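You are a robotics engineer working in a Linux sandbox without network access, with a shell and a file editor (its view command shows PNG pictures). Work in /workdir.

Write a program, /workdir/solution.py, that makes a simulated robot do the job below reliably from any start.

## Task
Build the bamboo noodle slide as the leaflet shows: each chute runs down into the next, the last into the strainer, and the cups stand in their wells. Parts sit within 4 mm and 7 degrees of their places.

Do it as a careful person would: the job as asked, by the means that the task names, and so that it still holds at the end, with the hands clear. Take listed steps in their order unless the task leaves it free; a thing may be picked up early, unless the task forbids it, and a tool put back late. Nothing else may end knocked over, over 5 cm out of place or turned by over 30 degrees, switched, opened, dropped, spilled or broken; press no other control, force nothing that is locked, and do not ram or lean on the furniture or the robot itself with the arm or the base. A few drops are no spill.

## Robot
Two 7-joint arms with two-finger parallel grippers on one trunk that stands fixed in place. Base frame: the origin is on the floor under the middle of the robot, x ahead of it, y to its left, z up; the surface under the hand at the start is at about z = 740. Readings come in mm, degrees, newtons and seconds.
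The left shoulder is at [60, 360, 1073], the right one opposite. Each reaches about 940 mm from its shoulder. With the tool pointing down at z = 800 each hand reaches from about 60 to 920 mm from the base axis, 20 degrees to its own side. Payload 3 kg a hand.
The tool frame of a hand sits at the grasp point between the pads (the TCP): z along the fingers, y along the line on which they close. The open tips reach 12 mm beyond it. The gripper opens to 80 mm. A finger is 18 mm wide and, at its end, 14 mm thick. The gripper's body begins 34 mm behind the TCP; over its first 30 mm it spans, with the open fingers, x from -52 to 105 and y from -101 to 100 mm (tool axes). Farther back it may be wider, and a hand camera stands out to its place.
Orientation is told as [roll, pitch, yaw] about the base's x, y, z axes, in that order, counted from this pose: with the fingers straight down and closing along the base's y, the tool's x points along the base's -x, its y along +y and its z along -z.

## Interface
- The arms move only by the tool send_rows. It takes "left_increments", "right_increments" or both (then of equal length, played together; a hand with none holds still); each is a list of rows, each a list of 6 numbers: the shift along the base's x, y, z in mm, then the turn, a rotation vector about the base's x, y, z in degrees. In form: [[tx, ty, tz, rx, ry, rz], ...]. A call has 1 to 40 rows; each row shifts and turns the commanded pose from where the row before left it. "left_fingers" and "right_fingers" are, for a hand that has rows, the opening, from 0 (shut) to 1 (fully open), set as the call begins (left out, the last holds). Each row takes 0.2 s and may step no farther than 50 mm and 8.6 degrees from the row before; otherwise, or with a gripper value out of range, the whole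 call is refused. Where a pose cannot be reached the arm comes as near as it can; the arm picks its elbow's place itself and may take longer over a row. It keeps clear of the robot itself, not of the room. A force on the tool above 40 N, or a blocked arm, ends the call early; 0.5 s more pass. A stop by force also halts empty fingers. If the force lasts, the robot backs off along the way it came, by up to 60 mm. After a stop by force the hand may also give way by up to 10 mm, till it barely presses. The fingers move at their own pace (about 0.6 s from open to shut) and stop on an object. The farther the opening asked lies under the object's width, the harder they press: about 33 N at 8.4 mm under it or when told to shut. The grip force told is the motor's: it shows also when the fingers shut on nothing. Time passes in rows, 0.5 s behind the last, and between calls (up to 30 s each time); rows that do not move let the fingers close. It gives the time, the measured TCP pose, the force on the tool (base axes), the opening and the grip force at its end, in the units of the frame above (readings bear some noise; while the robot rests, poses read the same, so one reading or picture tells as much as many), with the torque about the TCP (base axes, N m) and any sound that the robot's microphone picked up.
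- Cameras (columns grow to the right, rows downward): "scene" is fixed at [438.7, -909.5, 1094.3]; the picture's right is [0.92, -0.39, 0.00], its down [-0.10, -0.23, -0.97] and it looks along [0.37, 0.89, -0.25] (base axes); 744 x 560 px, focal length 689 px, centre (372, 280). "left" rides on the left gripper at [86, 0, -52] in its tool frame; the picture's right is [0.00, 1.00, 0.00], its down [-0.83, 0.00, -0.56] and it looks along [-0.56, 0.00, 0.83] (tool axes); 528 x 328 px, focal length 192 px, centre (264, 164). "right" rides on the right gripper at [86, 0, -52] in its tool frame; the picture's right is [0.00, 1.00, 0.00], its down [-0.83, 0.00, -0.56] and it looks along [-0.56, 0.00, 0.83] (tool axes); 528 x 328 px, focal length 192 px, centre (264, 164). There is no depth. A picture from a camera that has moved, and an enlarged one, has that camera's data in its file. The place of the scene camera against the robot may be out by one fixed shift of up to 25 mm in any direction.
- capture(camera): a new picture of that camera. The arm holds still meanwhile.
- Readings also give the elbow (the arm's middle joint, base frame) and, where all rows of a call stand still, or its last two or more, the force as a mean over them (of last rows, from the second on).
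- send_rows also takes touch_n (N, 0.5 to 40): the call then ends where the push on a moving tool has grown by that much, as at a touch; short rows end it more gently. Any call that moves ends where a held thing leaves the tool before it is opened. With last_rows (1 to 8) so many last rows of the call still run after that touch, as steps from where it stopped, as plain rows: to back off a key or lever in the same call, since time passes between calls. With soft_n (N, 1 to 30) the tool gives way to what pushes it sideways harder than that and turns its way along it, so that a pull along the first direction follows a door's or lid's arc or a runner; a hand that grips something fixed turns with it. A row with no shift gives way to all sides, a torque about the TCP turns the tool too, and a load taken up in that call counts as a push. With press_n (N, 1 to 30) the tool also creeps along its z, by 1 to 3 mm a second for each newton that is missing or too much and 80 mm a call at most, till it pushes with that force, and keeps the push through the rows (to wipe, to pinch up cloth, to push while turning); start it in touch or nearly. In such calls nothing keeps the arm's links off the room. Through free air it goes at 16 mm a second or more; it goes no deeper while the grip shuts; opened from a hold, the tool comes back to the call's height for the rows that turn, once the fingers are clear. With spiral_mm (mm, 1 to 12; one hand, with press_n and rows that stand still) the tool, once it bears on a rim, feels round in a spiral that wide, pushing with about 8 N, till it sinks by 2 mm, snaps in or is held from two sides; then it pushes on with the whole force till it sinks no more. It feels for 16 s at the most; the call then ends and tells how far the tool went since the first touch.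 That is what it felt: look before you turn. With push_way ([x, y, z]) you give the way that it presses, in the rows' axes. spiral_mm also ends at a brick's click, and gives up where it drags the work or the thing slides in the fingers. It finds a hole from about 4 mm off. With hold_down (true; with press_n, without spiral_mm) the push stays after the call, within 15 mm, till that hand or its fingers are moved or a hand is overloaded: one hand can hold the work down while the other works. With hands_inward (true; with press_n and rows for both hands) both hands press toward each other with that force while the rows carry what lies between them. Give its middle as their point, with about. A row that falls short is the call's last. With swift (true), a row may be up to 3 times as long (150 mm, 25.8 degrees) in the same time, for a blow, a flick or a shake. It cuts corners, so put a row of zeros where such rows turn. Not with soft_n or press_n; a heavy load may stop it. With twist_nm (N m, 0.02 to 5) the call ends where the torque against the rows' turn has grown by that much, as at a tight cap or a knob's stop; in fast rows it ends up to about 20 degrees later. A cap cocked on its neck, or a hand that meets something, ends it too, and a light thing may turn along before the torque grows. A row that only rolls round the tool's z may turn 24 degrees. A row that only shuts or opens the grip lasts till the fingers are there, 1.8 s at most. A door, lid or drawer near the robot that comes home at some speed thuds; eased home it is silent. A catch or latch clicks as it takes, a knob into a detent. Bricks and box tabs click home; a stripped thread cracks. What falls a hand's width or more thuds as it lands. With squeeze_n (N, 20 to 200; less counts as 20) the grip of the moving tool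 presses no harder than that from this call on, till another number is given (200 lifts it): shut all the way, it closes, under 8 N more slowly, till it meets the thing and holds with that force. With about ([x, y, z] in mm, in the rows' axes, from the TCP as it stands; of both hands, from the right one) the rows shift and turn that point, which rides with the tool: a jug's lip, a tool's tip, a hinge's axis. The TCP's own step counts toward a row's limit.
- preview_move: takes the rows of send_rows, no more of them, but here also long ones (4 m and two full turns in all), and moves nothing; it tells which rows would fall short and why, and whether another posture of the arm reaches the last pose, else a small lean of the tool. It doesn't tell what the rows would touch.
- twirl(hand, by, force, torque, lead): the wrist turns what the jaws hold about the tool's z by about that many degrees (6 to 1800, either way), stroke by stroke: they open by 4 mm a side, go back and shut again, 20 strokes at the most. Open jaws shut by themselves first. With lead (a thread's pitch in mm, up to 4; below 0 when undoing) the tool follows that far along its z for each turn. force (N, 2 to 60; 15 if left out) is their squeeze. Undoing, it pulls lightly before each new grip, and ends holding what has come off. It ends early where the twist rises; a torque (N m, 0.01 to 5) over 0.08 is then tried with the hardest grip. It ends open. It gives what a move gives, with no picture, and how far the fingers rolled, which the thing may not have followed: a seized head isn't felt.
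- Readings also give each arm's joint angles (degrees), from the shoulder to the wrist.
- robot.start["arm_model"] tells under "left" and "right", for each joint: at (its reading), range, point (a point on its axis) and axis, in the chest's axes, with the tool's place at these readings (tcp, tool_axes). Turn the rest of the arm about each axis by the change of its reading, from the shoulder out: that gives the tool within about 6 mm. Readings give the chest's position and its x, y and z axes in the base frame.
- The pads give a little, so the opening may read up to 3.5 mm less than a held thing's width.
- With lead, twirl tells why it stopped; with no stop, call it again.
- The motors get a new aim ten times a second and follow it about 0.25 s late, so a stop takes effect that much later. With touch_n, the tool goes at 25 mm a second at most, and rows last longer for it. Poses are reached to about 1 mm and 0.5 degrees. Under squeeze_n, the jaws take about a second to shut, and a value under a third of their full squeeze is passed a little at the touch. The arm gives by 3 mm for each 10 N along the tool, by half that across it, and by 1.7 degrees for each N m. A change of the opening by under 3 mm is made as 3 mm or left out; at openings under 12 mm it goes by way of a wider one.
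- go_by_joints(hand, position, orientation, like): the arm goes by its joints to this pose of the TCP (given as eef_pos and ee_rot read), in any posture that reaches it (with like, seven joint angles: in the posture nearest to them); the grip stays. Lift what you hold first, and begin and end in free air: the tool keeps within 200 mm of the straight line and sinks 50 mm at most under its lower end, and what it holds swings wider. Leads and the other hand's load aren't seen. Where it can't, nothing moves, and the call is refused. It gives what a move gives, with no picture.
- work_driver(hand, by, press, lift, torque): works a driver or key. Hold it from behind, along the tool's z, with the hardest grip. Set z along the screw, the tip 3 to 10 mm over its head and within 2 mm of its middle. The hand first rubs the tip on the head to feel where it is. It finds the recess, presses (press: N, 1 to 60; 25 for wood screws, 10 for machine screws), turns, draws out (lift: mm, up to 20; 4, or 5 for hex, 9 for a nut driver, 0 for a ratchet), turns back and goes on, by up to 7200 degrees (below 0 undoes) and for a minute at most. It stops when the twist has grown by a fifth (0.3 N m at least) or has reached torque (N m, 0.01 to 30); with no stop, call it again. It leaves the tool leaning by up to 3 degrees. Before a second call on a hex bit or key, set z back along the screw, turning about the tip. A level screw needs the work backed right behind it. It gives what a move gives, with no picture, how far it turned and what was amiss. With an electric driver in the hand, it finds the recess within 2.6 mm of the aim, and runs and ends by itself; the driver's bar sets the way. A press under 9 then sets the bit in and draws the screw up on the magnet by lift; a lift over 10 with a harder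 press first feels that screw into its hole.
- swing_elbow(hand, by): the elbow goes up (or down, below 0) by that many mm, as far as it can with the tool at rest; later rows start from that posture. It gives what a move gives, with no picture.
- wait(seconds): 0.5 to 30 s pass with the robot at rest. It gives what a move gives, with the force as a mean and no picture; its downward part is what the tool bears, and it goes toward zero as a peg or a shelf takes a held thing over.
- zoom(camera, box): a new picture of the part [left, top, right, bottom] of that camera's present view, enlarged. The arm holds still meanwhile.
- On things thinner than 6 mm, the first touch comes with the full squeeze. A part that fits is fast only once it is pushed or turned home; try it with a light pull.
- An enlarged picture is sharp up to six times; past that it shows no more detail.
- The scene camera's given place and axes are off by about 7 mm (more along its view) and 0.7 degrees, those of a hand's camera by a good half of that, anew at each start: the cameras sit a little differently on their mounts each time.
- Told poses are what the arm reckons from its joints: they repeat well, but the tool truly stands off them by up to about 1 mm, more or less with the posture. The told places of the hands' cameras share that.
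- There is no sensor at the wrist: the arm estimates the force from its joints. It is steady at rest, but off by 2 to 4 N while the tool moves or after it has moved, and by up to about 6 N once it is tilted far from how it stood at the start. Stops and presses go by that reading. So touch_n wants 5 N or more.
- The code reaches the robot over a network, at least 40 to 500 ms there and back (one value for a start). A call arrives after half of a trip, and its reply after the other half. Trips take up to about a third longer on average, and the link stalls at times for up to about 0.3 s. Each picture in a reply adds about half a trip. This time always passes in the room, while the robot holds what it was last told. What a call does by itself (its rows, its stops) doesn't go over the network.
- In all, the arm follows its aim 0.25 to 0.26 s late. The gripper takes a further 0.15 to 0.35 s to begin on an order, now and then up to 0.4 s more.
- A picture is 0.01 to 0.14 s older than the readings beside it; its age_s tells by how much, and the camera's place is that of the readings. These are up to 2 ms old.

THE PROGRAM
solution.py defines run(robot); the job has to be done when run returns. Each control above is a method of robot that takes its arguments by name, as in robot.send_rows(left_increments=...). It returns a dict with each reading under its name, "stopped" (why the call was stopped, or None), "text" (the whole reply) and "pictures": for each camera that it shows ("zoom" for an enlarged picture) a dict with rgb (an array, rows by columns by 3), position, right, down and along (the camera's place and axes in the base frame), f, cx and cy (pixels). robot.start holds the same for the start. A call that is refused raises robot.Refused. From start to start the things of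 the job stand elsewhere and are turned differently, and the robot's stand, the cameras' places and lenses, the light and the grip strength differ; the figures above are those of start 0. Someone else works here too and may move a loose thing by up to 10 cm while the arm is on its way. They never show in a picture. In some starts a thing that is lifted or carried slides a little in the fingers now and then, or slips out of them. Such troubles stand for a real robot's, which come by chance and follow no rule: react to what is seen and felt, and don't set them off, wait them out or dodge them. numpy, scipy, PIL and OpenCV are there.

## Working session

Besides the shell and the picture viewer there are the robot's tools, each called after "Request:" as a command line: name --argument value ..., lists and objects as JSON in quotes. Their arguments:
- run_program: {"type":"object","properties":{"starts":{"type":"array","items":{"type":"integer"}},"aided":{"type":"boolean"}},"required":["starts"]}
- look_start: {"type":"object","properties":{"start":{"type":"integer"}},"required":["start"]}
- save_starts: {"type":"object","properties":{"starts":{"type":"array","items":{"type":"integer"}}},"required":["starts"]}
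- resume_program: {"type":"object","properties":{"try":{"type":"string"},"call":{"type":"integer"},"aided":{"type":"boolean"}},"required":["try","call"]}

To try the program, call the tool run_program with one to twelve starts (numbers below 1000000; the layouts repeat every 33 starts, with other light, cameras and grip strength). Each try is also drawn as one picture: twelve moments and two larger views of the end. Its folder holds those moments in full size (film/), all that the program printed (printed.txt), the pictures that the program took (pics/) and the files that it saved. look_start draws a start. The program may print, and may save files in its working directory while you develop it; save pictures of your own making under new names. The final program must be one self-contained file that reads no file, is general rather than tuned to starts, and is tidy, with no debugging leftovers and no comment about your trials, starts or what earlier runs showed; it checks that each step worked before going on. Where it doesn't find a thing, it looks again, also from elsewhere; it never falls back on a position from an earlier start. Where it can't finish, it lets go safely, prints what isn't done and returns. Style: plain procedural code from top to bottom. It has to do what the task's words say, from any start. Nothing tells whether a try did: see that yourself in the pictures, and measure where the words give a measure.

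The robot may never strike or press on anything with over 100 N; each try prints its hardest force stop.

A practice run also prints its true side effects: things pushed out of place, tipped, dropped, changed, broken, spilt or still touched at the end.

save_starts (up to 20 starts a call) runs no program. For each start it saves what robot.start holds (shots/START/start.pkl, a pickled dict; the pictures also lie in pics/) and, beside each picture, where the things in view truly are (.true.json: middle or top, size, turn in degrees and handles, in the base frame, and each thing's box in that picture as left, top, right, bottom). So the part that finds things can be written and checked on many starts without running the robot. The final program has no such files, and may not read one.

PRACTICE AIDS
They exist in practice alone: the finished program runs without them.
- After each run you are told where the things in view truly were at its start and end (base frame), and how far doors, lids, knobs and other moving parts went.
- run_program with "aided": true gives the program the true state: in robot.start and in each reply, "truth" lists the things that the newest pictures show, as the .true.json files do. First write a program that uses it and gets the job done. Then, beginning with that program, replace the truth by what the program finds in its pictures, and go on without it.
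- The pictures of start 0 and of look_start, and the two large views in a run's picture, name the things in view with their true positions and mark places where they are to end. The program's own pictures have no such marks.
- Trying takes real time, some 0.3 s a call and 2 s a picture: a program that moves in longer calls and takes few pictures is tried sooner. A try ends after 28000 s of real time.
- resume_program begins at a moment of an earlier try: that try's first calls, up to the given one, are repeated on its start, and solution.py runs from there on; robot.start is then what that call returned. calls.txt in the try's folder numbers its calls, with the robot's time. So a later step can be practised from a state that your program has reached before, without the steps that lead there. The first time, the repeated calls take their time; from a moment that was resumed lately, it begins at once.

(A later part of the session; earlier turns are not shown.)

```bash
cd /workdir && cat src/0_head.py src/a_geom.py src/b_models.py
```

```text
"""Builds the bamboo noodle slide with two arms and their hand cameras.

The parts are found by fitting their edges to the pictures. Each one is taken with a grip that is
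planned against reach and collisions, measured again in the fingers above its place, lowered by
touch and checked. Lengths are in mm, angles in degrees, poses are 4 x 4 matrices in the base frame.
"""
import cv2
import numpy as np
from scipy.spatial import ConvexHull
from scipy.spatial.transform import Rotation

ANY, BRIGHT, DARK, GREEN, RED, BLUE, WARM = range(7)
TINTS = np.array([[0, 0, 0], [0.33, 0.33, 0.33], [-0.33, -0.33, -0.33], [-0.3, 1, -0.7],
                  [1, -0.5, -0.5], [-0.7, -0.3, 1], [1, 0, -1]], np.float32)


# ---------------------------------------------------------------- poses and shapes

def turn(vector):
    """Rotation matrix of a rotation vector in degrees."""
    return Rotation.from_rotvec(np.radians(np.asarray(vector, float))).as_matrix()


def turn_of(matrix):
    return np.degrees(Rotation.from_matrix(matrix[:3, :3]).as_rotvec())


def frame(place=(0, 0, 0), axes=None):
    pose = np.eye(4)
    pose[:3, 3] = place
    if axes is not None:
        pose[:3, :3] = axes
    return pose


def upright(x, y, z, yaw=0.0):
    return frame((x, y, z), turn((0, 0, yaw)))


def inverse(pose):
    return frame(-pose[:3, :3].T @ pose[:3, 3], pose[:3, :3].T)


def carry(pose, points):
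    return np.asarray(points, float) @ pose[:3, :3].T + pose[:3, 3]


def shifted(pose, shift):
    return frame(pose[:3, 3] + shift, pose[:3, :3])


def nudged(pose, step):
    """The pose shifted by step[:3] and turned about its own origin by step[3:]."""
    return frame(pose[:3, 3] + step[:3], turn(step[3:]) @ pose[:3, :3])


def difference(pose, origin):
    return np.r_[pose[:3, 3] - origin[:3, 3], turn_of(pose[:3, :3] @ origin[:3, :3].T)]


def yaw_of(pose):
    return np.degrees(np.arctan2(pose[1, 0], pose[0, 0]))


def lean_of(pose):
    return np.degrees(np.arccos(np.clip(pose[2, 2], -1, 1)))


def unit(vectors):
    vectors = np.asarray(vectors, float)
    return vectors / np.maximum(np.linalg.norm(vectors, axis=-1, keepdims=True), 1e-9)


def ring(radius, z, count=24, first=0.0, last=360.0):
    angles = np.radians(np.linspace(first, last, count, endpoint=last - first < 360))
    return np.c_[radius * np.cos(angles), radius * np.sin(angles), np.full(count, float(z))]


def rectangle(half_x, half_y, z):
    return np.array([[half_x, half_y, z], [-half_x, half_y, z], [-half_x, -half_y, z], [half_x, -half_y, z]], float)


def block(xs, ys, zs):
    return np.array([[x, y, z] for x in xs for y in ys for z in zs], float)


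def solid(*corners):
    """A convex body, kept as its corners and its bounding planes."""
    corners = np.vstack(corners)
    hull = ConvexHull(corners)
    planes = hull.equations[np.unique(hull.equations.round(3), axis=0, return_index=True)[1]]
    corners = corners[hull.vertices]
    middle = (corners.min(0) + corners.max(0)) / 2
    return dict(corners=corners, planes=planes, middle=middle, radius=np.linalg.norm(corners - middle, axis=1).max())


def line(a, b, count, tint=ANY, toward=(0, 0, 0), margin=0.08):
    """Edge samples: rows of point, direction, a way into the face beside it, and that face's tint."""
    a, b = np.asarray(a, float), np.asarray(b, float)
    share = np.linspace(margin, 1 - margin, count)[:, None]
    return np.c_[a + share * (b - a), np.tile(np.r_[unit(b - a), toward, tint], (count, 1))]


def outline(corners, count, tint=ANY, margin=0.2):
    return np.vstack([line(a, b, count, tint, unit(corners.mean(0) - (a + b) / 2), margin)
                      for a, b in zip(corners, np.roll(corners, -1, 0))])


def circle(radius, z, count, tint=ANY, outward=0.0, upward=0.0, first=0.0, last=360.0):
    points = ring(radius, z, count, first, last)
    along = unit(np.cross((0, 0, 1), points))
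    return np.c_[points, along, outward * np.cross(along, (0, 0, 1)) + (0, 0, upward), np.full(count, tint)]


def placed(pose, edges):
    axes = pose[:3, :3].T
    return np.c_[carry(pose, edges[:, :3]), edges[:, 3:6] @ axes, edges[:, 6:9] @ axes, edges[:, 9]]


def barrel(r0, z0, r1, z1, count, tint=ANY, pose=None, half=False):
    """A round wall, whose outline depends on where it is seen from."""
    return dict(r0=r0, z0=z0, r1=r1, z1=z1, count=count, tint=tint, half=half,
                pose=np.eye(4) if pose is None else pose)


def barrel_edges(wall, eye):
    eye = carry(inverse(wall["pose"]), eye)
    radius = wall["r0"] + (wall["r1"] - wall["r0"]) * (eye[2] - wall["z0"]) / (wall["z1"] - wall["z0"])
    ratio = radius / max(np.hypot(eye[0], eye[1]), 1e-6)
    edges, seen = [], []
    for side in (1, -1):
        angle = np.arctan2(eye[1], eye[0]) + side * np.arccos(np.clip(ratio, -1, 1))
        c, s = np.cos(angle), np.sin(angle)
        edges.append(line((wall["r0"] * c, wall["r0"] * s, wall["z0"]), (wall["r1"] * c, wall["r1"] * s, wall["z1"]),
                          wall["count"], wall["tint"], (-c, -s, 0)))
        seen += [abs(ratio) < 0.95 and not (wall["half"] and c < 0.12)] * wall["count"]
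    return placed(wall["pose"], np.vstack(edges)), np.array(seen)


# ---------------------------------------------------------------- the kit

PEG = 16.0
POSTS = {"post %d" % (k + 1): 58.0 + 43.0 * k for k in range(5)}
BOARD_TOP = 22.0
WELL_FLOOR = 14.0
PEG_PLACES = [(99.0, -56.4), (144.0, 15.6), (67.0, 63.7), (-53.0, 63.7), (-153.0, 63.7)]
TUB_WELL = (4.0, -42.3)
CUP_WELLS = [(-83.0, -60.3), (-118.0, -0.3), (-152.0, -60.3)]
TROUGH = frame((0, 0, 41.4), turn((0, 97, 0)))
PIPE = frame((0, 0, 36.2), turn((0, 100.4, 0)))


def shell(r0, z0, r1, z1, first=0.0, last=360.0):
    """Points about 6 mm apart on a round wall."""
    steps = int(np.hypot(r1 - r0, z1 - z0) / 6) + 2
    return np.vstack([ring(r, z, int(r * np.radians(last - first) / 6) + 3, first, last)
                      for r, z in zip(np.linspace(r0, r1, steps), np.linspace(z0, z1, steps))])


def drum(r0, z0, r1, z1):
    return np.vstack([ring(r0, z0, 20), ring(r1, z1, 20)])


def spots(points, tint):
    return np.c_[points, np.full(len(points), tint)]


def peg_shape(z):
    foot, shoulder, top = rectangle(7.5, 7.5, z), rectangle(7.5, 7.5, z + 13), rectangle(5.5, 5.5, z + PEG)
    edges = [outline(foot, 3), outline(shoulder, 3), outline(top, 3, BRIGHT)]
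    edges += [line(a, b, 3, margin=0.2) for a, b in zip(foot, shoulder)]
    return np.vstack(edges), np.vstack([foot, shoulder, top])


def model(edges, walls, bodies, skin, colours, symmetry):
    """What is known of a part: its edges, round walls, convex bodies, surface points and coloured spots."""
    skin = np.vstack(skin)
    middle = (skin.min(0) + skin.max(0)) / 2
    return dict(edges=np.vstack(edges), walls=walls, solids=[solid(body) for body in bodies], skin=skin,
                spots=np.vstack(colours), symmetry=symmetry, middle=middle,
                radius=np.linalg.norm(skin - middle, axis=1).max())


def board_model():
    top, bottom = rectangle(190, 98.5, BOARD_TOP), rectangle(190, 98.5, 0)
    peg_edges, peg_body = peg_shape(BOARD_TOP)
    pegs = [frame((u, v, 0)) for u, v in PEG_PLACES]
    edges = [outline(top, 24, WARM, 0.03), placed(frame((*TUB_WELL, 0)), circle(47.2, BOARD_TOP, 48, BRIGHT, 1))]
    edges += [placed(frame((u, v, 0)), circle(23.5, BOARD_TOP, 24, BRIGHT, 1)) for u, v in CUP_WELLS]
    edges += [placed(peg, peg_edges) for peg in pegs]
    peg_bodies = [carry(peg, peg_body) for peg in pegs]
    return model(edges, [], [np.vstack([top, bottom])] + peg_bodies,
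                 [outline(top, 40, margin=0)[:, :3], bottom] + peg_bodies,
                 [spots(block((-165, -80, 0, 80, 165), (-75, 30, 80), [BOARD_TOP]), WARM)], 360)


def post_model(height):
    z = height - PEG
    peg_edges, peg_body = peg_shape(z)
    return model([peg_edges, circle(16.8, 0, 32, GREEN, 0, 1), circle(15.4, z, 32, BRIGHT, -1)],
                 [barrel(16.8, 0, 16.8, z, 16, GREEN)], [drum(16.8, 0, 16.8, z), peg_body],
                 [shell(17, 0, 17, z), peg_body],
                 [spots(block([0], [0], np.linspace(4, max(z - 40, 6), 5)), GREEN),
                  spots(block([0], [0], (z, z + 8, z + 14)), BRIGHT)], 90)


def cup_model():
    return model([circle(27, 47.4, 40, BRIGHT, -1), circle(24.35, 47.4, 40, BRIGHT, 1), circle(21, 0, 24),
                  circle(22.5, 11.7, 24, BLUE, 0, 1), circle(25.7, 36.9, 24, BLUE, 0, -1)],
                 [barrel(21, 0, 27, 47.4, 8)], [drum(21, 0, 27, 47.4)], [shell(21, 0, 27, 47.8)],
                 [spots(ring(25.7, 47.4, 8), BRIGHT), spots(ring(33, 47.4, 6), DARK)], 0)


def tub_model():
    return model([circle(49.2, 43.9, 48, BRIGHT, -1), circle(45.5, 43.9, 48, BRIGHT, 1), circle(45.1, 0, 40, WARM, 0, 1)],
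                 [barrel(45.1, 0, 49.2, 43.9, 8, WARM)], [drum(45.1, 0, 49.2, 43.9)], [shell(45.1, 0, 49.2, 43.9)],
                 [spots(ring(47.3, 43.9, 10), BRIGHT), spots(ring(56, 43.9, 6), DARK)], 0)


def strainer_model():
    return model([circle(49.5, 34.7, 48, RED, -1), circle(38.9, 34.7, 48, BRIGHT, 1), circle(33.5, 0, 32, RED, 0, 1)],
                 [barrel(33.5, 0, 39.9, 32.7, 8, RED), barrel(8, 39, 8, 48, 4)],
                 [drum(33.5, 0, 39.9, 32.7), drum(49.5, 32.7, 49.5, 34.7), drum(8, 38, 8, 50)],
                 [shell(33.5, 0, 39.9, 32.7), shell(40, 34.7, 49.5, 34.7), shell(8, 38, 8, 50)],
                 [spots(ring(44, 34.7, 10), RED)], 0)


def chute_model():
    outer, inner, back, front, wall = 22.1, 18.2, -69.75, 70.4, 4.1
    edges = [line((0, -outer, back), (0, outer, back), 8, BRIGHT, (0, 0, 1)),
             line((0, -inner, back + wall), (0, inner, back + wall), 8, BRIGHT, (0, 0, -1)),
             circle(outer, back, 12, WARM, -1, 0, -80, 80), circle(outer, front, 12, ANY, 0, 0, -80, 80),
             circle(inner, front, 12, BRIGHT, 0, -1, -80, 80)]
    for side in (1, -1):
        edges += [line((0, side * outer, back), (0, side * outer, front), 16, BRIGHT, (0, -side, 0), 0.04),
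                  line((0, side * inner, back + wall), (0, side * inner, front), 16, BRIGHT, (0, side, 0), 0.04)]
    trough = np.vstack([ring(outer, back, 11, -90, 90), ring(outer, front, 11, -90, 90)])
    return model([placed(TROUGH, np.vstack(edges)), circle(16.8, 0, 24, GREEN, 0, 1)],
                 [barrel(outer, back, outer, front, 14, GREEN, TROUGH, True), barrel(16.8, 0, 16.8, 20, 5, GREEN)],
                 [carry(TROUGH, trough), drum(16.8, 0, 16.8, 22)],
                 [carry(TROUGH, shell(outer, back, outer, front, -90, 90)), shell(16.8, 0, 16.8, 20),
                  carry(TROUGH, block([0], (-12, 0, 12), [back]))],
                 [spots(carry(TROUGH, block([0], (-17, 17), (-60, -20, 20, 60))), BRIGHT),
                  spots(carry(TROUGH, block([0], (-29, 29), (-50, 0, 50))), DARK)], 360)


def spout_model():
    return model([circle(26, 66.2, 40, BRIGHT, -1), circle(22.3, 66.2, 40, BRIGHT, 1), circle(26, 21.7, 32, GREEN, 0, 1),
                  circle(16.8, 0, 24, GREEN, 0, 1), placed(PIPE, circle(6.2, 54, 12, BRIGHT, 0, -1))]
                 + [placed(PIPE, line((0, y, 30), (0, y, 54), 8, BRIGHT, (0, -y, 0))) for y in (-6.2, 6.2)],
                 [barrel(26, 21.7, 26, 66.2, 8, GREEN), barrel(16.8, 0, 16.8, 21.7, 4, GREEN),
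                  barrel(6.2, 28, 6.2, 54, 8, BRIGHT, PIPE)],
                 [drum(26, 21.7, 26, 66.2), drum(16.8, 0, 16.8, 21.7), carry(PIPE, drum(5.8, 20, 5.8, 54))],
                 [shell(26, 21.7, 26, 66.2), shell(16.8, 0, 16.8, 21.7), carry(PIPE, shell(6.2, 26, 6.2, 54))],
                 [spots(ring(24.2, 66.2, 6), BRIGHT), spots(carry(PIPE, block([0], [0], (40, 48))), BRIGHT),
                  spots(block([0], [0], (5, 20)), GREEN)], 360)


def leaflet_model():
    card = frame(axes=turn((0, 30, 0)))
    corners = carry(card, [(0, 210, 0), (0, 210, 297), (0, -210, 297), (0, -210, 0)])
    return model([outline(corners, 16, BRIGHT, 0.04)], [], [np.vstack([corners, block([170], (-200, 200), [0])])],
                 [carry(card, block([0], np.linspace(-210, 210, 22), np.linspace(0, 297, 16)))],
                 [spots(carry(card, block([0], (-200, 0, 100, 200), (8, 110, 200))), BRIGHT),
                  spots(carry(card, block([0], (-190, -100), (20, 80))), WARM),
                  spots(block([-14], (-180, -60, 60, 180), [0]), DARK)], 360)


MODELS = dict(board=board_model(), leaflet=leaflet_model(), cup=cup_model(), tub=tub_model(), strainer=strainer_model(),
              chute=chute_model(), spout=spout_model(), **{name: post_model(POSTS[name]) for name in POSTS})


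# ---------------------------------------------------------------- the hand

HANDS = ("left", "right")
SIDE = dict(left=1, right=-1)
DOWN = np.diag([-1.0, 1.0, -1.0])
PALM = solid(block((-20, 20), (-97, 97), [-34]), block((-24, 24), (-101, 101), [-44]),
             block((-32, 32), (-103, 103), (-100, -150)))
HAND = [PALM, solid(block((-53, -20), (-20, 20), (-44, -86))),
        solid(block((68, 106), (-17, 17), (-42, -82)), block([28], (-8, 8), (-85, -108))),
        solid(ring(50, -105, 10), ring(52, -295, 10))]
FINGERS = {}


def fingers_at(opening):
    """The two fingers in the tool frame, each as a tip and a shank."""
    half = round(opening) / 2
    if half not in FINGERS:
        tip = block((-9, 9), (half, half + 14), (-7, 12))
        shank = np.vstack([block((-9, 9), (half + 7, half + 15), [2]),
                           block((-10.5, 10.5), (half + 10, half + 27), (-22, -34))])
        FINGERS[half] = [solid(body * (1, side, 1)) for body in (tip, shank) for side in (1, -1)]
    return FINGERS[half]


def grip_family(spot, pitch, width, opening, cost, headings=range(0, 360, 15), flips=(0,)):
    """One way to hold a part, at each heading round its axis: the tool's pose in the part's frame."""
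    return [[dict(tool=upright(0, 0, 0, heading) @ spot @ frame(axes=turn((0, pitch, 0)) @ turn((0, 0, flip)) @ DOWN),
                  heading=heading, width=width, opening=opening, cost=cost + (pitch / 40) ** 2)
             for heading in headings] for flip in flips]


def all_grips():
    leans = (0, 12, -12, 24, -24, 34, -34, 44, -44, 52, -52)
    grips = {kind: [] for kind in MODELS}
    for pitch in leans:
        for kind, height in POSTS.items():
            grips[kind] += grip_family(frame((0, 0, height - PEG - 12)), pitch, 33.4, 45, 0)
        if abs(pitch) < 50:
            grips["spout"] += grip_family(frame((0, 0, 54)), pitch, 51.8, 64, 0)
            for roll in (0, 11, -11):
                grips["chute"] += grip_family(frame((0, 0, 36.5), turn((roll, 0, 0))), pitch, 43.2, 56, abs(roll) / 10, [0], (0, 180))
            for side, roll in ((1, 20), (-1, 20), (1, 28), (-1, 28)):
                wall = TROUGH @ frame(axes=turn((0, -90, 0)) @ turn((-side * roll, 0, 0))) @ frame((0, side * 20.15, 7))
                grips["chute"] += grip_family(wall, pitch - 7, 4.6, 16, 1.5, [0], (0, 180))
        if abs(pitch) < 40:
            grips["cup"] += grip_family(frame((0, 0, 38)), pitch, 51.8, 64, 0)
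            grips["tub"] += grip_family(frame((0, 46.4, 34), turn((-5.4, 0, 0))), pitch, 4.2, 18, 0, np.arange(0, 360, 22.5), (0, 180))
            grips["strainer"] += grip_family(frame((0, 0, 44)), pitch, 15, 28, 0)
        grips["chute"] += grip_family(frame((0, 67.3, 48.7), turn((7, 0, 0))), pitch, 4.1, 16, 3.5, [90], (0, 180))
    return grips


GRIPS = all_grips()
```

```bash
cd /workdir && cat src/c_vision.py
```

```text
# ---------------------------------------------------------------- pictures

def view_of(picture, mount, shake, blinds):
    """A picture with what is needed to read it. Pictures from one standpoint share their shake."""
    left, _, right = np.linalg.svd(np.c_[picture["right"], picture["down"], picture["along"]])
    image = cv2.GaussianBlur(np.asarray(picture["rgb"], np.float32), (0, 0), 0.8)
    return dict(told=frame(picture["position"], left @ right), mount=mount, shake=shake, f=picture["f"],
                centre=np.array([picture["cx"] - 0.5, picture["cy"] - 0.5]), size=np.array(image.shape[1::-1]),
                logs=np.log(image + 12), blinds=blinds)


def lens_of(view):
    """The true pose of the camera: the told one, with its mount's error and this standpoint's own."""
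    return nudged(view["told"] @ frame(view["mount"][:3], turn(view["mount"][3:])), view["shake"])


def project(view, points):
    seen = carry(inverse(lens_of(view)), points)
    depth = np.maximum(seen[..., 2:], 1e-3)
    pixels = seen[..., :2] / depth * view["f"] + view["centre"]
    inside = (depth[..., 0] > 15) & (pixels > 3).all(-1) & (pixels < view["size"] - 4).all(-1)
    return pixels, depth[..., 0], inside


def hidden(points, eye, bodies, margin=-0.25):
    """Which points lie behind one of the convex bodies, seen from the eye."""
    covered = np.zeros(len(points), bool)
    rays = points - eye
    lengths = np.linalg.norm(rays, axis=1)
    for pose, body in bodies:
        middle = carry(pose, body["middle"]) - eye
        along = np.clip(rays @ middle / lengths ** 2, 0, 1)
        near = ~covered & (np.linalg.norm(rays * along[:, None] - middle, axis=1) < body["radius"] + margin + 1)
        if near.any():
            normals = body["planes"][:, :3] @ pose[:3, :3].T
            offsets = body["planes"][:, 3] - normals @ pose[:3, 3] - margin
            at_point, at_eye = points[near] @ normals.T + offsets, normals @ eye + offsets
            crossing = at_point / np.where(at_point == at_eye, 1e-9, at_point - at_eye)
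            enters = np.where(at_point > 0, np.where(at_eye > 0, 2, crossing), 0).max(1)
            leaves = np.where((at_eye > 0) & (at_point <= 0), crossing, 1).min(1)
            covered[near] = enters < leaves
    return covered


def bodies_of(things):
    return [(thing["pose"], body) for thing in things for body in MODELS[thing["kind"]]["solids"]]


def visible_edges(thing, view, others):
    """The thing's edge samples that this view should show, in the thing's own frame."""
    shape, pose, eye = MODELS[thing["kind"]], thing["pose"], lens_of(view)[:3, 3]
    walls = [barrel_edges(wall, carry(inverse(pose), eye)) for wall in shape["walls"]]
    edges = np.vstack([shape["edges"]] + [samples[seen] for samples, seen in walls])
    edges = edges[project(view, carry(pose, edges[:, :3]))[2]]
    if len(edges):
        edges = edges[~hidden(carry(pose, edges[:, :3]), eye, bodies_of([thing]))]
    if len(edges):
        points = carry(pose, edges[:, :3])
        around = bodies_of([other for other in others if other is not thing])
        edges = edges[~(hidden(points, eye, around) | hidden(points, eye, view["blinds"], 1.5))]
    return edges


def measure_edges(view, edges, span):
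    """For edge samples in the base frame: how far off the picture's edge is (pixels), its contrast,
    and the pixels that a sample moves across itself for each mm along the base's axes."""
    lens = lens_of(view)
    pixels, depth, _ = project(view, edges[:, :3])
    sheet = np.cross(edges[:, :3] - lens[:3, 3], edges[:, 3:6])
    sheet *= np.where((sheet * edges[:, 6:9]).sum(1) < 0, -1, 1)[:, None]
    normal = sheet @ lens[:3, :2]
    length = np.maximum(np.linalg.norm(normal, axis=1, keepdims=True), 1e-6)
    normal, gain = normal / length, sheet / length * (view["f"] / depth)[:, None]
    reach = int(np.clip(span * view["f"] / np.median(depth), 3, 40))
    steps = np.arange(-reach - 1, reach + 2)
    profile = 0
    for aside in (-1.3, 0, 1.3):
        path = (pixels + aside * normal[:, ::-1] * (1, -1))[:, None] + steps[None, :, None] * normal[:, None]
        profile = profile + cv2.remap(view["logs"], path.astype(np.float32), None, cv2.INTER_LINEAR,
                                      borderMode=cv2.BORDER_REPLICATE) / 3
    light = np.exp(profile)
    slope = np.linalg.norm(light[:, 2:] - light[:, :-2], axis=2)
    change = profile[:, 2:] - profile[:, :-2]
    fitting = (change * TINTS[edges[:, 9].astype(int)][:, None]).sum(2) >= 0
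    peak = np.zeros(slope.shape, bool)
    peak[:, 1:-1] = (slope[:, 1:-1] >= slope[:, 2:]) & (slope[:, 1:-1] >= slope[:, :-2])
    contrast = np.linalg.norm(change, axis=2) * (peak & fitting)
    merit = np.sqrt(np.minimum(contrast, 0.5)) * np.exp(-2.0 * (steps[1:-1] / reach) ** 2)
    best, rows = merit.argmax(1).clip(1, 2 * reach - 1), np.arange(len(edges))
    before, top, after = slope[rows, best - 1], slope[rows, best], slope[rows, best + 1]
    between = np.clip(0.5 * (before - after) / np.minimum(before - 2 * top + after, -1e-6), -0.5, 0.5)
    return steps[1:-1][best] + between, contrast[rows, best], gain


def adjust(groups, views, others, spans, shake=None, mount=None):
    """Fits poses to the pictures' edges, searching the given spans (mm) in turn. Each group is a list of
    things that move as one, a frame to move them in, and how far they may be off in it (6 values).
    The cameras' shakes and mounts are fitted too if their leeway is given."""
    shakes = list({id(view["shake"]): view["shake"] for view in views}.values()) if shake is not None else []
    mounts = list({id(view["mount"]): view["mount"] for view in views}.values()) if mount is not None else []
    slot = {id(values): 6 * (len(groups) + k) for k, values in enumerate(shakes + mounts)}
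    leeway = np.concatenate([group[2] for group in groups] + [shake] * len(shakes) + [mount] * len(mounts))
    moved = np.concatenate([np.zeros(6 * len(groups))] + shakes + mounts)
    around = list({id(thing): thing for thing in others + [t for group in groups for t in group[0]]}.values())
    for count, span in enumerate(spans):
        if count % 3 == 0:
            shown = [(k, thing, view, visible_edges(thing, view, around))
                     for k, group in enumerate(groups) for thing in group[0] for view in views]
        weights, pull = np.diag(1 / leeway ** 2), -moved / leeway ** 2
        for k, thing, view, edges in shown:
            if len(edges) < 6:
                continue
            edges, lens = placed(thing["pose"], edges), lens_of(view)
            miss, contrast, gain = measure_edges(view, edges, span)
            rates = np.zeros((len(edges), len(moved)))
            rates[:, 6 * k:][:, :6] = leverage(edges[:, :3], gain, groups[k][1])
            if shakes:
                rates[:, slot[id(view["shake"])]:][:, :6] = -leverage(edges[:, :3], gain, frame(lens[:3, 3]))
            if mounts:
                rates[:, slot[id(view["mount"])]:][:, :6] = -leverage(edges[:, :3], gain, lens)
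            scale = np.maximum(0.7, 0.4 * span * np.linalg.norm(gain, axis=1))
            trust = np.clip(contrast / 0.12 - 0.25, 0, 1) / ((1 + (miss / scale) ** 2) * np.maximum(scale, 1.2)) ** 2
            weights += rates.T @ (rates * trust[:, None])
            pull += rates.T @ (trust * miss)
        step = np.linalg.solve(weights, pull)
        moved += step
        for k, (things, pivot, _) in enumerate(groups):
            motion = pivot @ nudged(np.eye(4), step[6 * k:][:6]) @ inverse(pivot)
            for thing in things:
                thing["pose"] = motion @ thing["pose"]
        for values in shakes + mounts:
            values += step[slot[id(values)]:][:6]


def leverage(points, gain, pivot):
    """Pixels that edge samples move for each mm along, and each degree about, the pivot's axes."""
    return np.c_[gain @ pivot[:3, :3], np.radians(np.cross(points - pivot[:3, 3], gain)) @ pivot[:3, :3]]


def support(thing, views, others, within=0.7, plain=False):
    """The share of the thing's visible, tinted edges that the pictures bear out, and their number."""
    hits = count = 0
    for view in views:
        edges = visible_edges(thing, view, others)
        edges = edges[(edges[:, 9] != ANY) | plain]
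        if len(edges) >= 6:
            miss, contrast, gain = measure_edges(view, placed(thing["pose"], edges), 2 * within)
            hits += ((np.abs(miss) < np.maximum(1.0, within * np.linalg.norm(gain, axis=1))) & (contrast > 0.06)).sum()
            count += len(edges)
    return hits / max(count, 1), count


# ---------------------------------------------------------------- searching

def clues_of(view, table):
    """Maps of each tint against the table's colour, and of its edges in eight directions."""
    if "clues" not in view:
        pixels, _, inside = project(view, block(range(580, 1000, 20), range(-440, 460, 20), [table]))
        columns, rows = pixels[inside].round().astype(int).T
        plain = view["logs"][rows, columns] if inside.sum() > 30 else view["logs"].reshape(-1, 3)
        tinted = (view["logs"] - np.median(plain, axis=0)) @ TINTS.T
        colours = np.clip(tinted / np.float32([1, 0.35, 0.35, 0.45, 0.6, 0.4, 0.35]), 0, 1)
        colours[..., DARK] = 1 - colours[..., BRIGHT]
        across, down = (cv2.Sobel(tinted, cv2.CV_32F, *order, scale=0.25) for order in ((1, 0), (0, 1)))
        slope, heading = np.hypot(across, down), np.arctan2(down, across)
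        strength = np.clip(slope / np.float32([1, 0.22, 0.22, 0.2, 0.25, 0.2, 0.12]), 0, 1)
        edges = [(255 * strength * np.clip(4 * np.cos(heading - k * np.pi / 4) - 2.7, 0, 1)).astype(np.uint8)
                 for k in range(8)]
        free = np.ones(view["size"][::-1], np.uint8)
        for pose, body in view["blinds"][:4]:
            cv2.fillConvexPoly(free, cv2.convexHull(project(view, carry(pose, body["corners"]))[0].astype(np.int32)), 0)
        view["clues"] = dict(colours=cv2.dilate(colours, np.ones((3, 3))), free=cv2.erode(free, np.ones((5, 5))), edges={},
                             sharp=edges)
    return view["clues"]


def look_up(view, clues, points):
    """Rows and columns of points in the camera's frame, and which of them are in plain sight."""
    depth = np.maximum(points[..., 2], 1)
    columns = (points[..., 0] / depth * view["f"] + view["centre"][0] + 0.5).astype(np.int32)
    rows = (points[..., 1] / depth * view["f"] + view["centre"][1] + 0.5).astype(np.int32)
    seen = (depth > 15) & (columns >= 0) & (rows >= 0) & (columns < view["size"][0]) & (rows < view["size"][1])
    rows, columns = rows * seen, columns * seen
    return rows, columns, seen & (clues["free"][rows, columns] > 0)


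def likeness(kind, poses, views, table, slack=None):
    """For many poses at once, how well the colours fit, or with a slack (mm) how well the edges do."""
    marks = MODELS[kind]["spots"]
    if slack is not None:
        marks = MODELS[kind]["edges"][MODELS[kind]["edges"][:, 9] != ANY]
        marks = marks[::max(1, len(marks) // 45)]
    marks, tints = marks.astype(np.float32), marks[:, -1].astype(int)
    total, count = np.zeros(len(poses)), np.zeros(len(poses))
    for view in views:
        clues = clues_of(view, table)
        local = (inverse(lens_of(view)) @ poses).astype(np.float32)
        axes = local[:, :3, :3].transpose(0, 2, 1)
        points = marks[:, :3] @ axes + local[:, None, :3, 3]
        rows, columns, seen = look_up(view, clues, points)
        if not seen.any():
            continue
        if slack is None:
            values = clues["colours"][rows, columns, tints]
        else:
            width = 2 * int(min(slack * view["f"] / np.median(points[..., 2][seen]) + 0.3, 12)) + 1
            if width not in clues["edges"]:
                clues["edges"][width] = np.stack([cv2.dilate(layer, np.ones((width, width))) for layer in clues["sharp"]])
            sheet = np.cross(points, marks[:, 3:6] @ axes)
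            sheet *= np.sign((sheet * (marks[:, 6:9] @ axes)).sum(2, keepdims=True))
            heading = np.round(np.arctan2(sheet[..., 1], sheet[..., 0]) * 4 / np.pi).astype(int) % 8
            values = clues["edges"][width][heading, rows, columns, tints] / 255
        total += (values * seen).sum(1)
        count += seen.sum(1)
    return total / (count + 0.4 * len(marks))


def polish(kind, pose, pivot, leeway, views, table, slacks, tries=200):
    """Random search round a pose, moved in the pivot's frame, narrowing as it goes."""
    chance = np.random.default_rng(0)
    for k, slack in enumerate(slacks):
        steps = chance.normal(size=(tries, 6)) * leeway * 0.6 ** k
        steps[0] = 0
        motions = np.tile(np.eye(4), (tries, 1, 1))
        motions[:, :3, :3], motions[:, :3, 3] = Rotation.from_rotvec(np.radians(steps[:, 3:])).as_matrix(), steps[:, :3]
        poses = pivot @ motions @ inverse(pivot) @ pose
        scores = likeness(kind, poses, views, table, slack) + 0.3 * likeness(kind, poses, views, table)
        pose = poses[scores.argmax()]
    return pose, scores.max()


def candidates(kind, rest, area, views, table, most):
    """The likeliest places within area (x from, to, y from, to) for a thing that rests in the given way."""
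    shape = MODELS[kind]
    pitch = 16 if shape["radius"] > 150 else 6
    round_ = shape["symmetry"] <= 90 and abs(rest[2, 2]) > 0.99
    yaws = [0] if round_ else range(0, 360, 6 if shape["radius"] > 150 else 12)
    places = block(np.arange(area[0], area[1], pitch), np.arange(area[2], area[3], pitch), [table])
    poses = []
    for yaw in yaws:
        turned = np.tile(upright(0, 0, 0, yaw) @ rest, (len(places), 1, 1))
        turned[:, :3, 3] += places
        scores = likeness(kind, turned, views, table)
        order = np.argsort(-scores)[:3000 if round_ else 600]
        poses.append(turned[order[scores[order] > 0.35]])
    poses = np.concatenate(poses)
    if not len(poses):
        return []
    scores = likeness(kind, poses, views, table, 0.6 * pitch) + 0.3 * likeness(kind, poses, views, table)
    middles = poses[:, :3, :3] @ shape["middle"] + poses[:, :3, 3]
    found = []
    while len(found) < most and scores.max() > 0.3:
        best = scores.argmax()
        leeway = np.array([0.6 * pitch, 0.6 * pitch, 0, 0, 0, 0 if round_ else 3 if pitch > 6 else 6])
        found.append(polish(kind, poses[best], frame(middles[best]), leeway, views, table,
                            (0.6 * pitch, 0.4 * pitch, 1.5, 1)))
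        same_way = (poses[:, :3, :3] * poses[best, :3, :3]).sum((1, 2)) > 2
        scores[(np.linalg.norm(middles - middles[best], axis=1) < 4 * pitch) & same_way] = 0
    return sorted(found, key=lambda entry: -entry[1])
```

```bash
cd /workdir && cat src/d_plan.py
```

```text
# ---------------------------------------------------------------- reach and room

STANDOFF = 45.0
HOVER = 24.0
AMPLE = 30.0
world = {}


def posture(hand, tool):
    """Where the wrist and the elbow will be for this tool pose, how far the arm is stretched, and how
    far the last joint is turned toward the robot's middle."""
    shoulder, axis = world["shoulders"][hand], tool[:3, 2]
    flange = tool[:3, 3] - 207 * axis
    inward = (shoulder - flange) * (1, 1, 0.5)
    offset = unit(inward - (inward @ axis) * axis)
    wrist = flange + 88 * offset
    stretch = np.linalg.norm(wrist - shoulder)
    along = (wrist - shoulder) / stretch
    middle = min((stretch ** 2 + 326.6 ** 2 - 392.8 ** 2) / (2 * stretch), 326.0)
    elbow = shoulder + middle * along + np.sqrt(326.6 ** 2 - middle ** 2) * unit((0, 0, 1) - along[2] * along)
    twist = SIDE[hand] * np.degrees(np.arctan2(-offset @ tool[:3, 1], offset @ tool[:3, 0]))
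    return wrist, elbow, stretch, (twist + 135) % 360 - 135


def strain(hand, tool, farthest=707.0):
    """How awkward a tool pose is for an arm: infinite where it cannot take it."""
    wrist, elbow, stretch, twist = posture(hand, tool)
    drop = np.degrees(np.arcsin(unit(elbow - wrist)[2])) + 12
    outward = unit((wrist - world["shoulders"][hand]) * (1, 1, 0))
    bend = 90 - drop - np.degrees(np.arctan2(tool[:3, 2] @ outward, -tool[2, 2]))
    if not (330 < stretch < farthest and -107 < twist < 197 and bend > -15 and tool[2, 2] < -0.45):
        return np.inf
    return max(0, stretch - 675) / 25 + max(0, 15 - bend) / 25 + max(0, abs(twist - 45) - 125) / 40


def surroundings(*without):
    """The surface points of everything on the table but the given things."""
    things = [thing for thing in world["things"] if not thing["lost"] and all(thing is not other for other in without)]
    points = np.vstack([carry(thing["pose"], MODELS[thing["kind"]]["skin"]) for thing in things] + [np.zeros((1, 3))])
    return points[np.argsort(-points[:, 2])]


def gap(bodies, points, floor=True):
    """The least distance from convex bodies to the points, the table and the board, up to AMPLE."""
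    least = AMPLE
    for pose, body in bodies:
        corners = carry(pose, body["corners"])
        low, high = corners.min(0) - least, corners.max(0) + least
        near = points[:np.searchsorted(-points[:, 2], -low[2])]
        near = near[((near > low) & (near < high)).all(1)]
        if len(near):
            normals = body["planes"][:, :3] @ pose[:3, :3].T
            least = min(least, (near @ normals.T + body["planes"][:, 3] - normals @ pose[:3, 3]).max(1).min())
        if floor and low[2] < world["table"] + BOARD_TOP:
            least = min(least, corners[:, 2].min() - world["table"])
            if world["board"] is not None:
                local = carry(inverse(world["board"]["pose"]), corners)
                least = min(least, (np.abs(local) - (190, 98.5, BOARD_TOP)).max(1).min())
    return least


def room(hand, tool, opening, points, load=None):
    """The least distance from the hand, the forearm and the load (kind and pose in the tool) to anything."""
    bodies = [(tool, body) for body in fingers_at(opening) + HAND]
    if load is not None:
        bodies += [(tool @ load[1], body) for body in MODELS[load[0]]["solids"]]
    wrist, elbow, _, _ = posture(hand, tool)
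    near = points[:np.searchsorted(-points[:, 2], 70 + AMPLE - wrist[2])] - wrist
    forearm = elbow - wrist
    along = np.clip(near @ forearm / (forearm @ forearm), 0, 1)
    arm = np.linalg.norm(near - along[:, None] * forearm, axis=1).min(initial=np.inf) - 70
    return min(gap(bodies, points), arm, wrist[2] - 70 - world["table"])


def backed(tool, distance):
    return tool @ frame((0, 0, -distance))


def raised(pose, height):
    return shifted(pose, (0, 0, height))


def grip_fits(kind, grip):
    """Whether the open hand gets to this grip without touching the part itself."""
    if "fits" not in grip:
        skin = MODELS[kind]["skin"]
        grip["fits"] = all(gap([(backed(grip["tool"], back), body) for body in fingers_at(grip["opening"]) + HAND],
                               skin[np.argsort(-skin[:, 2])], False) > 1 for back in (0, 12, 25))
    return grip["fits"]


def access(hand, tool, opening, points):
    """What it costs to come in along the fingers and to leave upward with the part, or the reverse."""
    cost = max(strain(hand, pose) for pose in (tool, backed(tool, STANDOFF), raised(tool, HOVER + 8)))
    least = AMPLE
    for pose in (tool, backed(tool, STANDOFF), backed(tool, STANDOFF / 2), raised(tool, HOVER + 8)):
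        if cost < np.inf and least > 2.5:
            least = min(least, room(hand, pose, opening, points))
    return cost + max(0, 14 - least) ** 2 / 40 if least > 2.5 else np.inf


def grip_costs(hand, kind, pose, points):
    """For each family of grips, the cost of each of its headings on a part at this pose."""
    points = points[np.linalg.norm(points[:, :2] - pose[:2, 3], axis=1) < 420]
    return [np.array([access(hand, pose @ grip["tool"], grip["opening"], points) if grip_fits(kind, grip) else np.inf
                      for grip in family]) for family in GRIPS[kind]]


def best_pair(hand, thing, take, goal, give):
    """The best grip that serves both at the thing's place and at the goal, or at one as good as the goal."""
    best = dict(cost=np.inf)
    symmetry = MODELS[thing["kind"]]["symmetry"]
    for family, taking, giving in zip(GRIPS[thing["kind"]], take, give):
        headings = np.array([grip["heading"] for grip in family])
        turns = headings[None, :] - headings[:, None]
        swings = np.abs((turns + yaw_of(goal) - yaw_of(thing["pose"]) + 180) % 360 - 180)
        costs = taking[:, None] + giving[None, :] + family[0]["cost"] + swings / 250
        if symmetry:
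            costs[turns % symmetry != 0] = np.inf
        for k, grip in enumerate(family):
            costs[k] += sum(3 for used, failed in thing["failed"] if used == hand and failed is grip)
        first, second = np.unravel_index(costs.argmin(), costs.shape)
        if costs[first, second] < best["cost"]:
            best = dict(cost=costs[first, second], hand=hand, thing=thing, grip=family[first],
                        goal=goal @ upright(0, 0, 0, turns[first, second]))
    return best


def best_move(thing, takes, goal, gives):
    return min((best_pair(hand, thing, takes[hand], goal, gives[hand]) for hand in HANDS), key=lambda move: move["cost"])


def both_costs(kind, pose, points):
    return {hand: grip_costs(hand, kind, pose, points) for hand in HANDS}


def lowest(costs):
    return min(row.min() for hand in HANDS for row in costs[hand])


def free_spots(thing, points, shun):
    """Upright poses on the open table where the thing could be set down, the handiest first."""
    shape, spots_ = MODELS[thing["kind"]], []
    for x, y in block((600, 630, 670, 720, 780), range(-420, 460, 35), [0])[:, :2]:
        for yaw in (0, 45, 90, 135, 180, 225, 270, 315) if shape["symmetry"] == 360 else (yaw_of(world["board"]["pose"]),):
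            pose = upright(x, y, world["table"], yaw)
            around = gap([(pose, body) for body in shape["solids"]], points, False)
            on_board = (np.abs(carry(inverse(world["board"]["pose"]), pose[:3, 3])[:2]) < (200, 108)).all()
            if around > 14 and not on_board and carry(pose, shape["skin"])[:, 0].min() > 555:
                crowd = sum(max(0, 190 - np.linalg.norm(place - (x, y))) for place in shun)
                spots_.append((abs(y + 20) / 150 + (x - 600) / 150 + (AMPLE - around) / 10 + crowd / 40, pose))
    return [pose for _, pose in sorted(spots_, key=lambda entry: entry[0])]


def move_aside(thing, takes, goal=None, gives=None, shun=()):
    """A move to a free spot of the table; given a goal, to one from which the goal can be reached."""
    points, best, tried = surroundings(thing), dict(cost=np.inf), 0
    for spot in free_spots(thing, points, shun)[:90]:
        if tried >= 5 and best["cost"] < np.inf:
            break
        there = {hand: grip_costs(hand, thing["kind"], spot, points) for hand in HANDS}
        move = best_move(thing, takes, spot, there)
        if move["cost"] < np.inf and goal is not None:
            move["cost"] += best_move(dict(thing, pose=spot), there, goal, gives)["cost"]
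        tried += move["cost"] < np.inf
        if move["cost"] + 0.1 * tried < best["cost"]:
            best = dict(move, final=False)
    return best


def next_move(parts, goal):
    """The next move toward getting one of these like parts to the goal: straight there, by way of
    a spot on the table, or first taking away a part that is in the way."""
    options = []
    for thing in parts:
        points = surroundings(thing)
        takes, gives = both_costs(thing["kind"], thing["pose"], points), both_costs(thing["kind"], goal, points)
        options.append((dict(best_move(thing, takes, goal, gives), final=True), thing, takes, gives))
    best = min((option[0] for option in options), key=lambda move: move["cost"])
    if best["cost"] < 4.5:
        return best
    _, thing, takes, gives = min(options, key=lambda option: lowest(option[2]))
    if lowest(takes) < np.inf and lowest(gives) < np.inf:
        detour = move_aside(thing, takes, goal, gives)
        if detour["cost"] + 3 + 2 * thing["moves"] < best["cost"]:
            best = detour
    if best["cost"] < 9:
        return best
    places = [thing["pose"][:2, 3], goal[:2, 3]]
    loose = [other for other in world["things"] if other["step"] is None and other["kind"] in PARTS and other is not thing
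             and not other["lost"] and min(np.linalg.norm(other["pose"][:2, 3] - place) for place in places) < 260]

    def ease_without(others):
        points = surroundings(thing, *others)
        return lowest(both_costs(thing["kind"], thing["pose"], points)) + lowest(both_costs(thing["kind"], goal, points))

    now = lowest(takes) + lowest(gives)
    if ease_without(loose) + 3 < now:
        ranks = [(ease_without([other]), np.linalg.norm(other["pose"][:2, 3] - places[0]) - 2 * MODELS[other["kind"]]["radius"], k)
                 for k, other in enumerate(loose)]
        for ease, _, k in sorted(ranks):
            other_takes = both_costs(loose[k]["kind"], loose[k]["pose"], surroundings(loose[k]))
            if lowest(other_takes) < np.inf and loose[k]["moves"] < 3 and (ease + 2 < now or now == np.inf):
                clearing = move_aside(loose[k], other_takes, shun=places)
                if clearing["cost"] < np.inf:
                    return clearing
    return best


# ---------------------------------------------------------------- paths

def tool_of(numbers):
    """The tool pose for a place, a lean about the turned x and y axes, and a turn about the vertical."""
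    return frame(numbers[:3], turn((0, 0, numbers[5])) @ turn((numbers[3], numbers[4], 0)) @ DOWN)


def numbers_of(hand, tool):
    """The reverse of tool_of, with the turn counted as the arm's last joint can take it."""
    _, _, z, w = Rotation.from_matrix(tool[:3, :3] @ DOWN).as_quat()
    spin = np.degrees(2 * np.arctan2(z, w))
    lean = turn_of(turn((0, 0, -spin)) @ tool[:3, :3] @ DOWN)
    outward = tool[:3, 3] - world["shoulders"][hand]
    expected = np.degrees(np.arctan2(outward[1], outward[0])) - SIDE[hand] * posture(hand, tool)[3]
    return np.r_[tool[:3, 3], lean[:2], spin + 360 * round((expected - spin) / 360)]


def length_of(a, b):
    return max(np.linalg.norm(b[:3] - a[:3]), 3.0 * np.linalg.norm(b[3:] - a[3:]))


def route(hand, start, end, opening, points, load):
    """Waypoints of a free path between two tool poses, or None."""
    ends = [numbers_of(hand, start), numbers_of(hand, end)]
    slack = [room(hand, pose, opening, points, load) for pose in (start, end)]
    farthest = max(711.0, posture(hand, start)[2] + 1)
    chance, known = np.random.default_rng(1), {}

    def free(a, b, margin):
        key = (margin, a.tobytes(), b.tobytes())
        if key not in known:
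            count = int(length_of(a, b) / 14) + 2
            known[key] = True
            for share in sorted(np.linspace(0, 1, count)[1:], key=lambda share: (share * 4.3 + 0.3) % 1):
                numbers = a + share * (b - a)
                tool = tool_of(numbers)
                needed = min([margin] + [least - 1.5 + 0.08 * length_of(numbers, at) for least, at in zip(slack, ends)])
                awkward = strain(hand, tool, farthest) == np.inf and length_of(numbers, ends[0]) > 60
                if awkward or room(hand, tool, opening, points, load) < needed:
                    known[key] = False
                    break
        return known[key]

    def way_out(numbers, rise, back, aside, height, righted):
        inward = unit((world["shoulders"][hand] - numbers[:3]) * (1, 1, 0))
        above = numbers + (0, 0, rise, 0, 0, 0)
        clear = above + np.r_[back * inward + aside * np.cross(inward, (0, 0, 1)), 0, 0, 0]
        clear[2] = max(clear[2], height)
        clear[3:5] *= 1 - righted
        return [above, clear]

    base = max(ends[0][2], ends[1][2])
    paths = [ends]
    for height in base + np.arange(0, 330, 30.0):
        for backs in ((0, 0), (130, 0), (0, 130), (130, 130)):
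            ways = [way_out(at, height - at[2], back, 0, height, 0) for at, back in zip(ends, backs)]
            paths.append([ends[0]] + ways[0] + ways[1][::-1] + [ends[1]])
    for _ in range(350):
        height = base + chance.uniform(-40, 260)
        ways = [way_out(at, chance.choice((0.0, 30.0, 60.0, 110.0, 170.0)), chance.uniform(0, 330), chance.uniform(-140, 140),
                        height, chance.choice((0, 1)) * (load is None)) for at in ends]
        paths.append([ends[0]] + ways[0] + ways[1][::-1] + [ends[1]])
    paths = [[path[0]] + [b for a, b in zip(path, path[1:]) if length_of(a, b) > 1e-6] for path in paths]
    paths.sort(key=lambda path: sum(length_of(a, b) + 25 for a, b in zip(path, path[1:])))
    for margin in (26, 14, 6):
        for path in paths:
            if all(free(a, b, margin) for a, b in zip(path, path[1:])):
                return path
    return None


# ---------------------------------------------------------------- the leaflet's steps

STEPS = ([("tub", "tub", "board", upright(*TUB_WELL, WELL_FLOOR)), ("strainer", "strainer", "tub", upright(0, 0, 11.2))]
         + [("cup %d" % (k + 1), "cup", "board", upright(*well, WELL_FLOOR)) for k, well in enumerate(CUP_WELLS)]
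         + [(name, name, "board", upright(*place, BOARD_TOP)) for name, place in zip(POSTS, PEG_PLACES)]
         + [("chute %d" % (k + 1), "chute", name, upright(0, 0, POSTS[name] - PEG, yaw))
            for k, (name, yaw) in enumerate(zip(POSTS, (180, -90, 0, 0)))]
         + [("spout", "spout", "post 5", upright(0, 0, POSTS["post 5"] - PEG))])
STEPS = {name: dict(kind=kind, base=base, seat=seat) for name, kind, base, seat in STEPS}
PARTS = {step["kind"]: sum(other["kind"] == step["kind"] for other in STEPS.values()) for step in STEPS.values()}


def seat_of(name):
    """Where the part of this step belongs, with the board where it is now."""
    return world["board"]["pose"] if name == "board" else seat_of(STEPS[name]["base"]) @ STEPS[name]["seat"]


def new_thing(kind, pose):
    return dict(kind=kind, pose=pose, step=None, lost=False, failed=[], moves=0)
```

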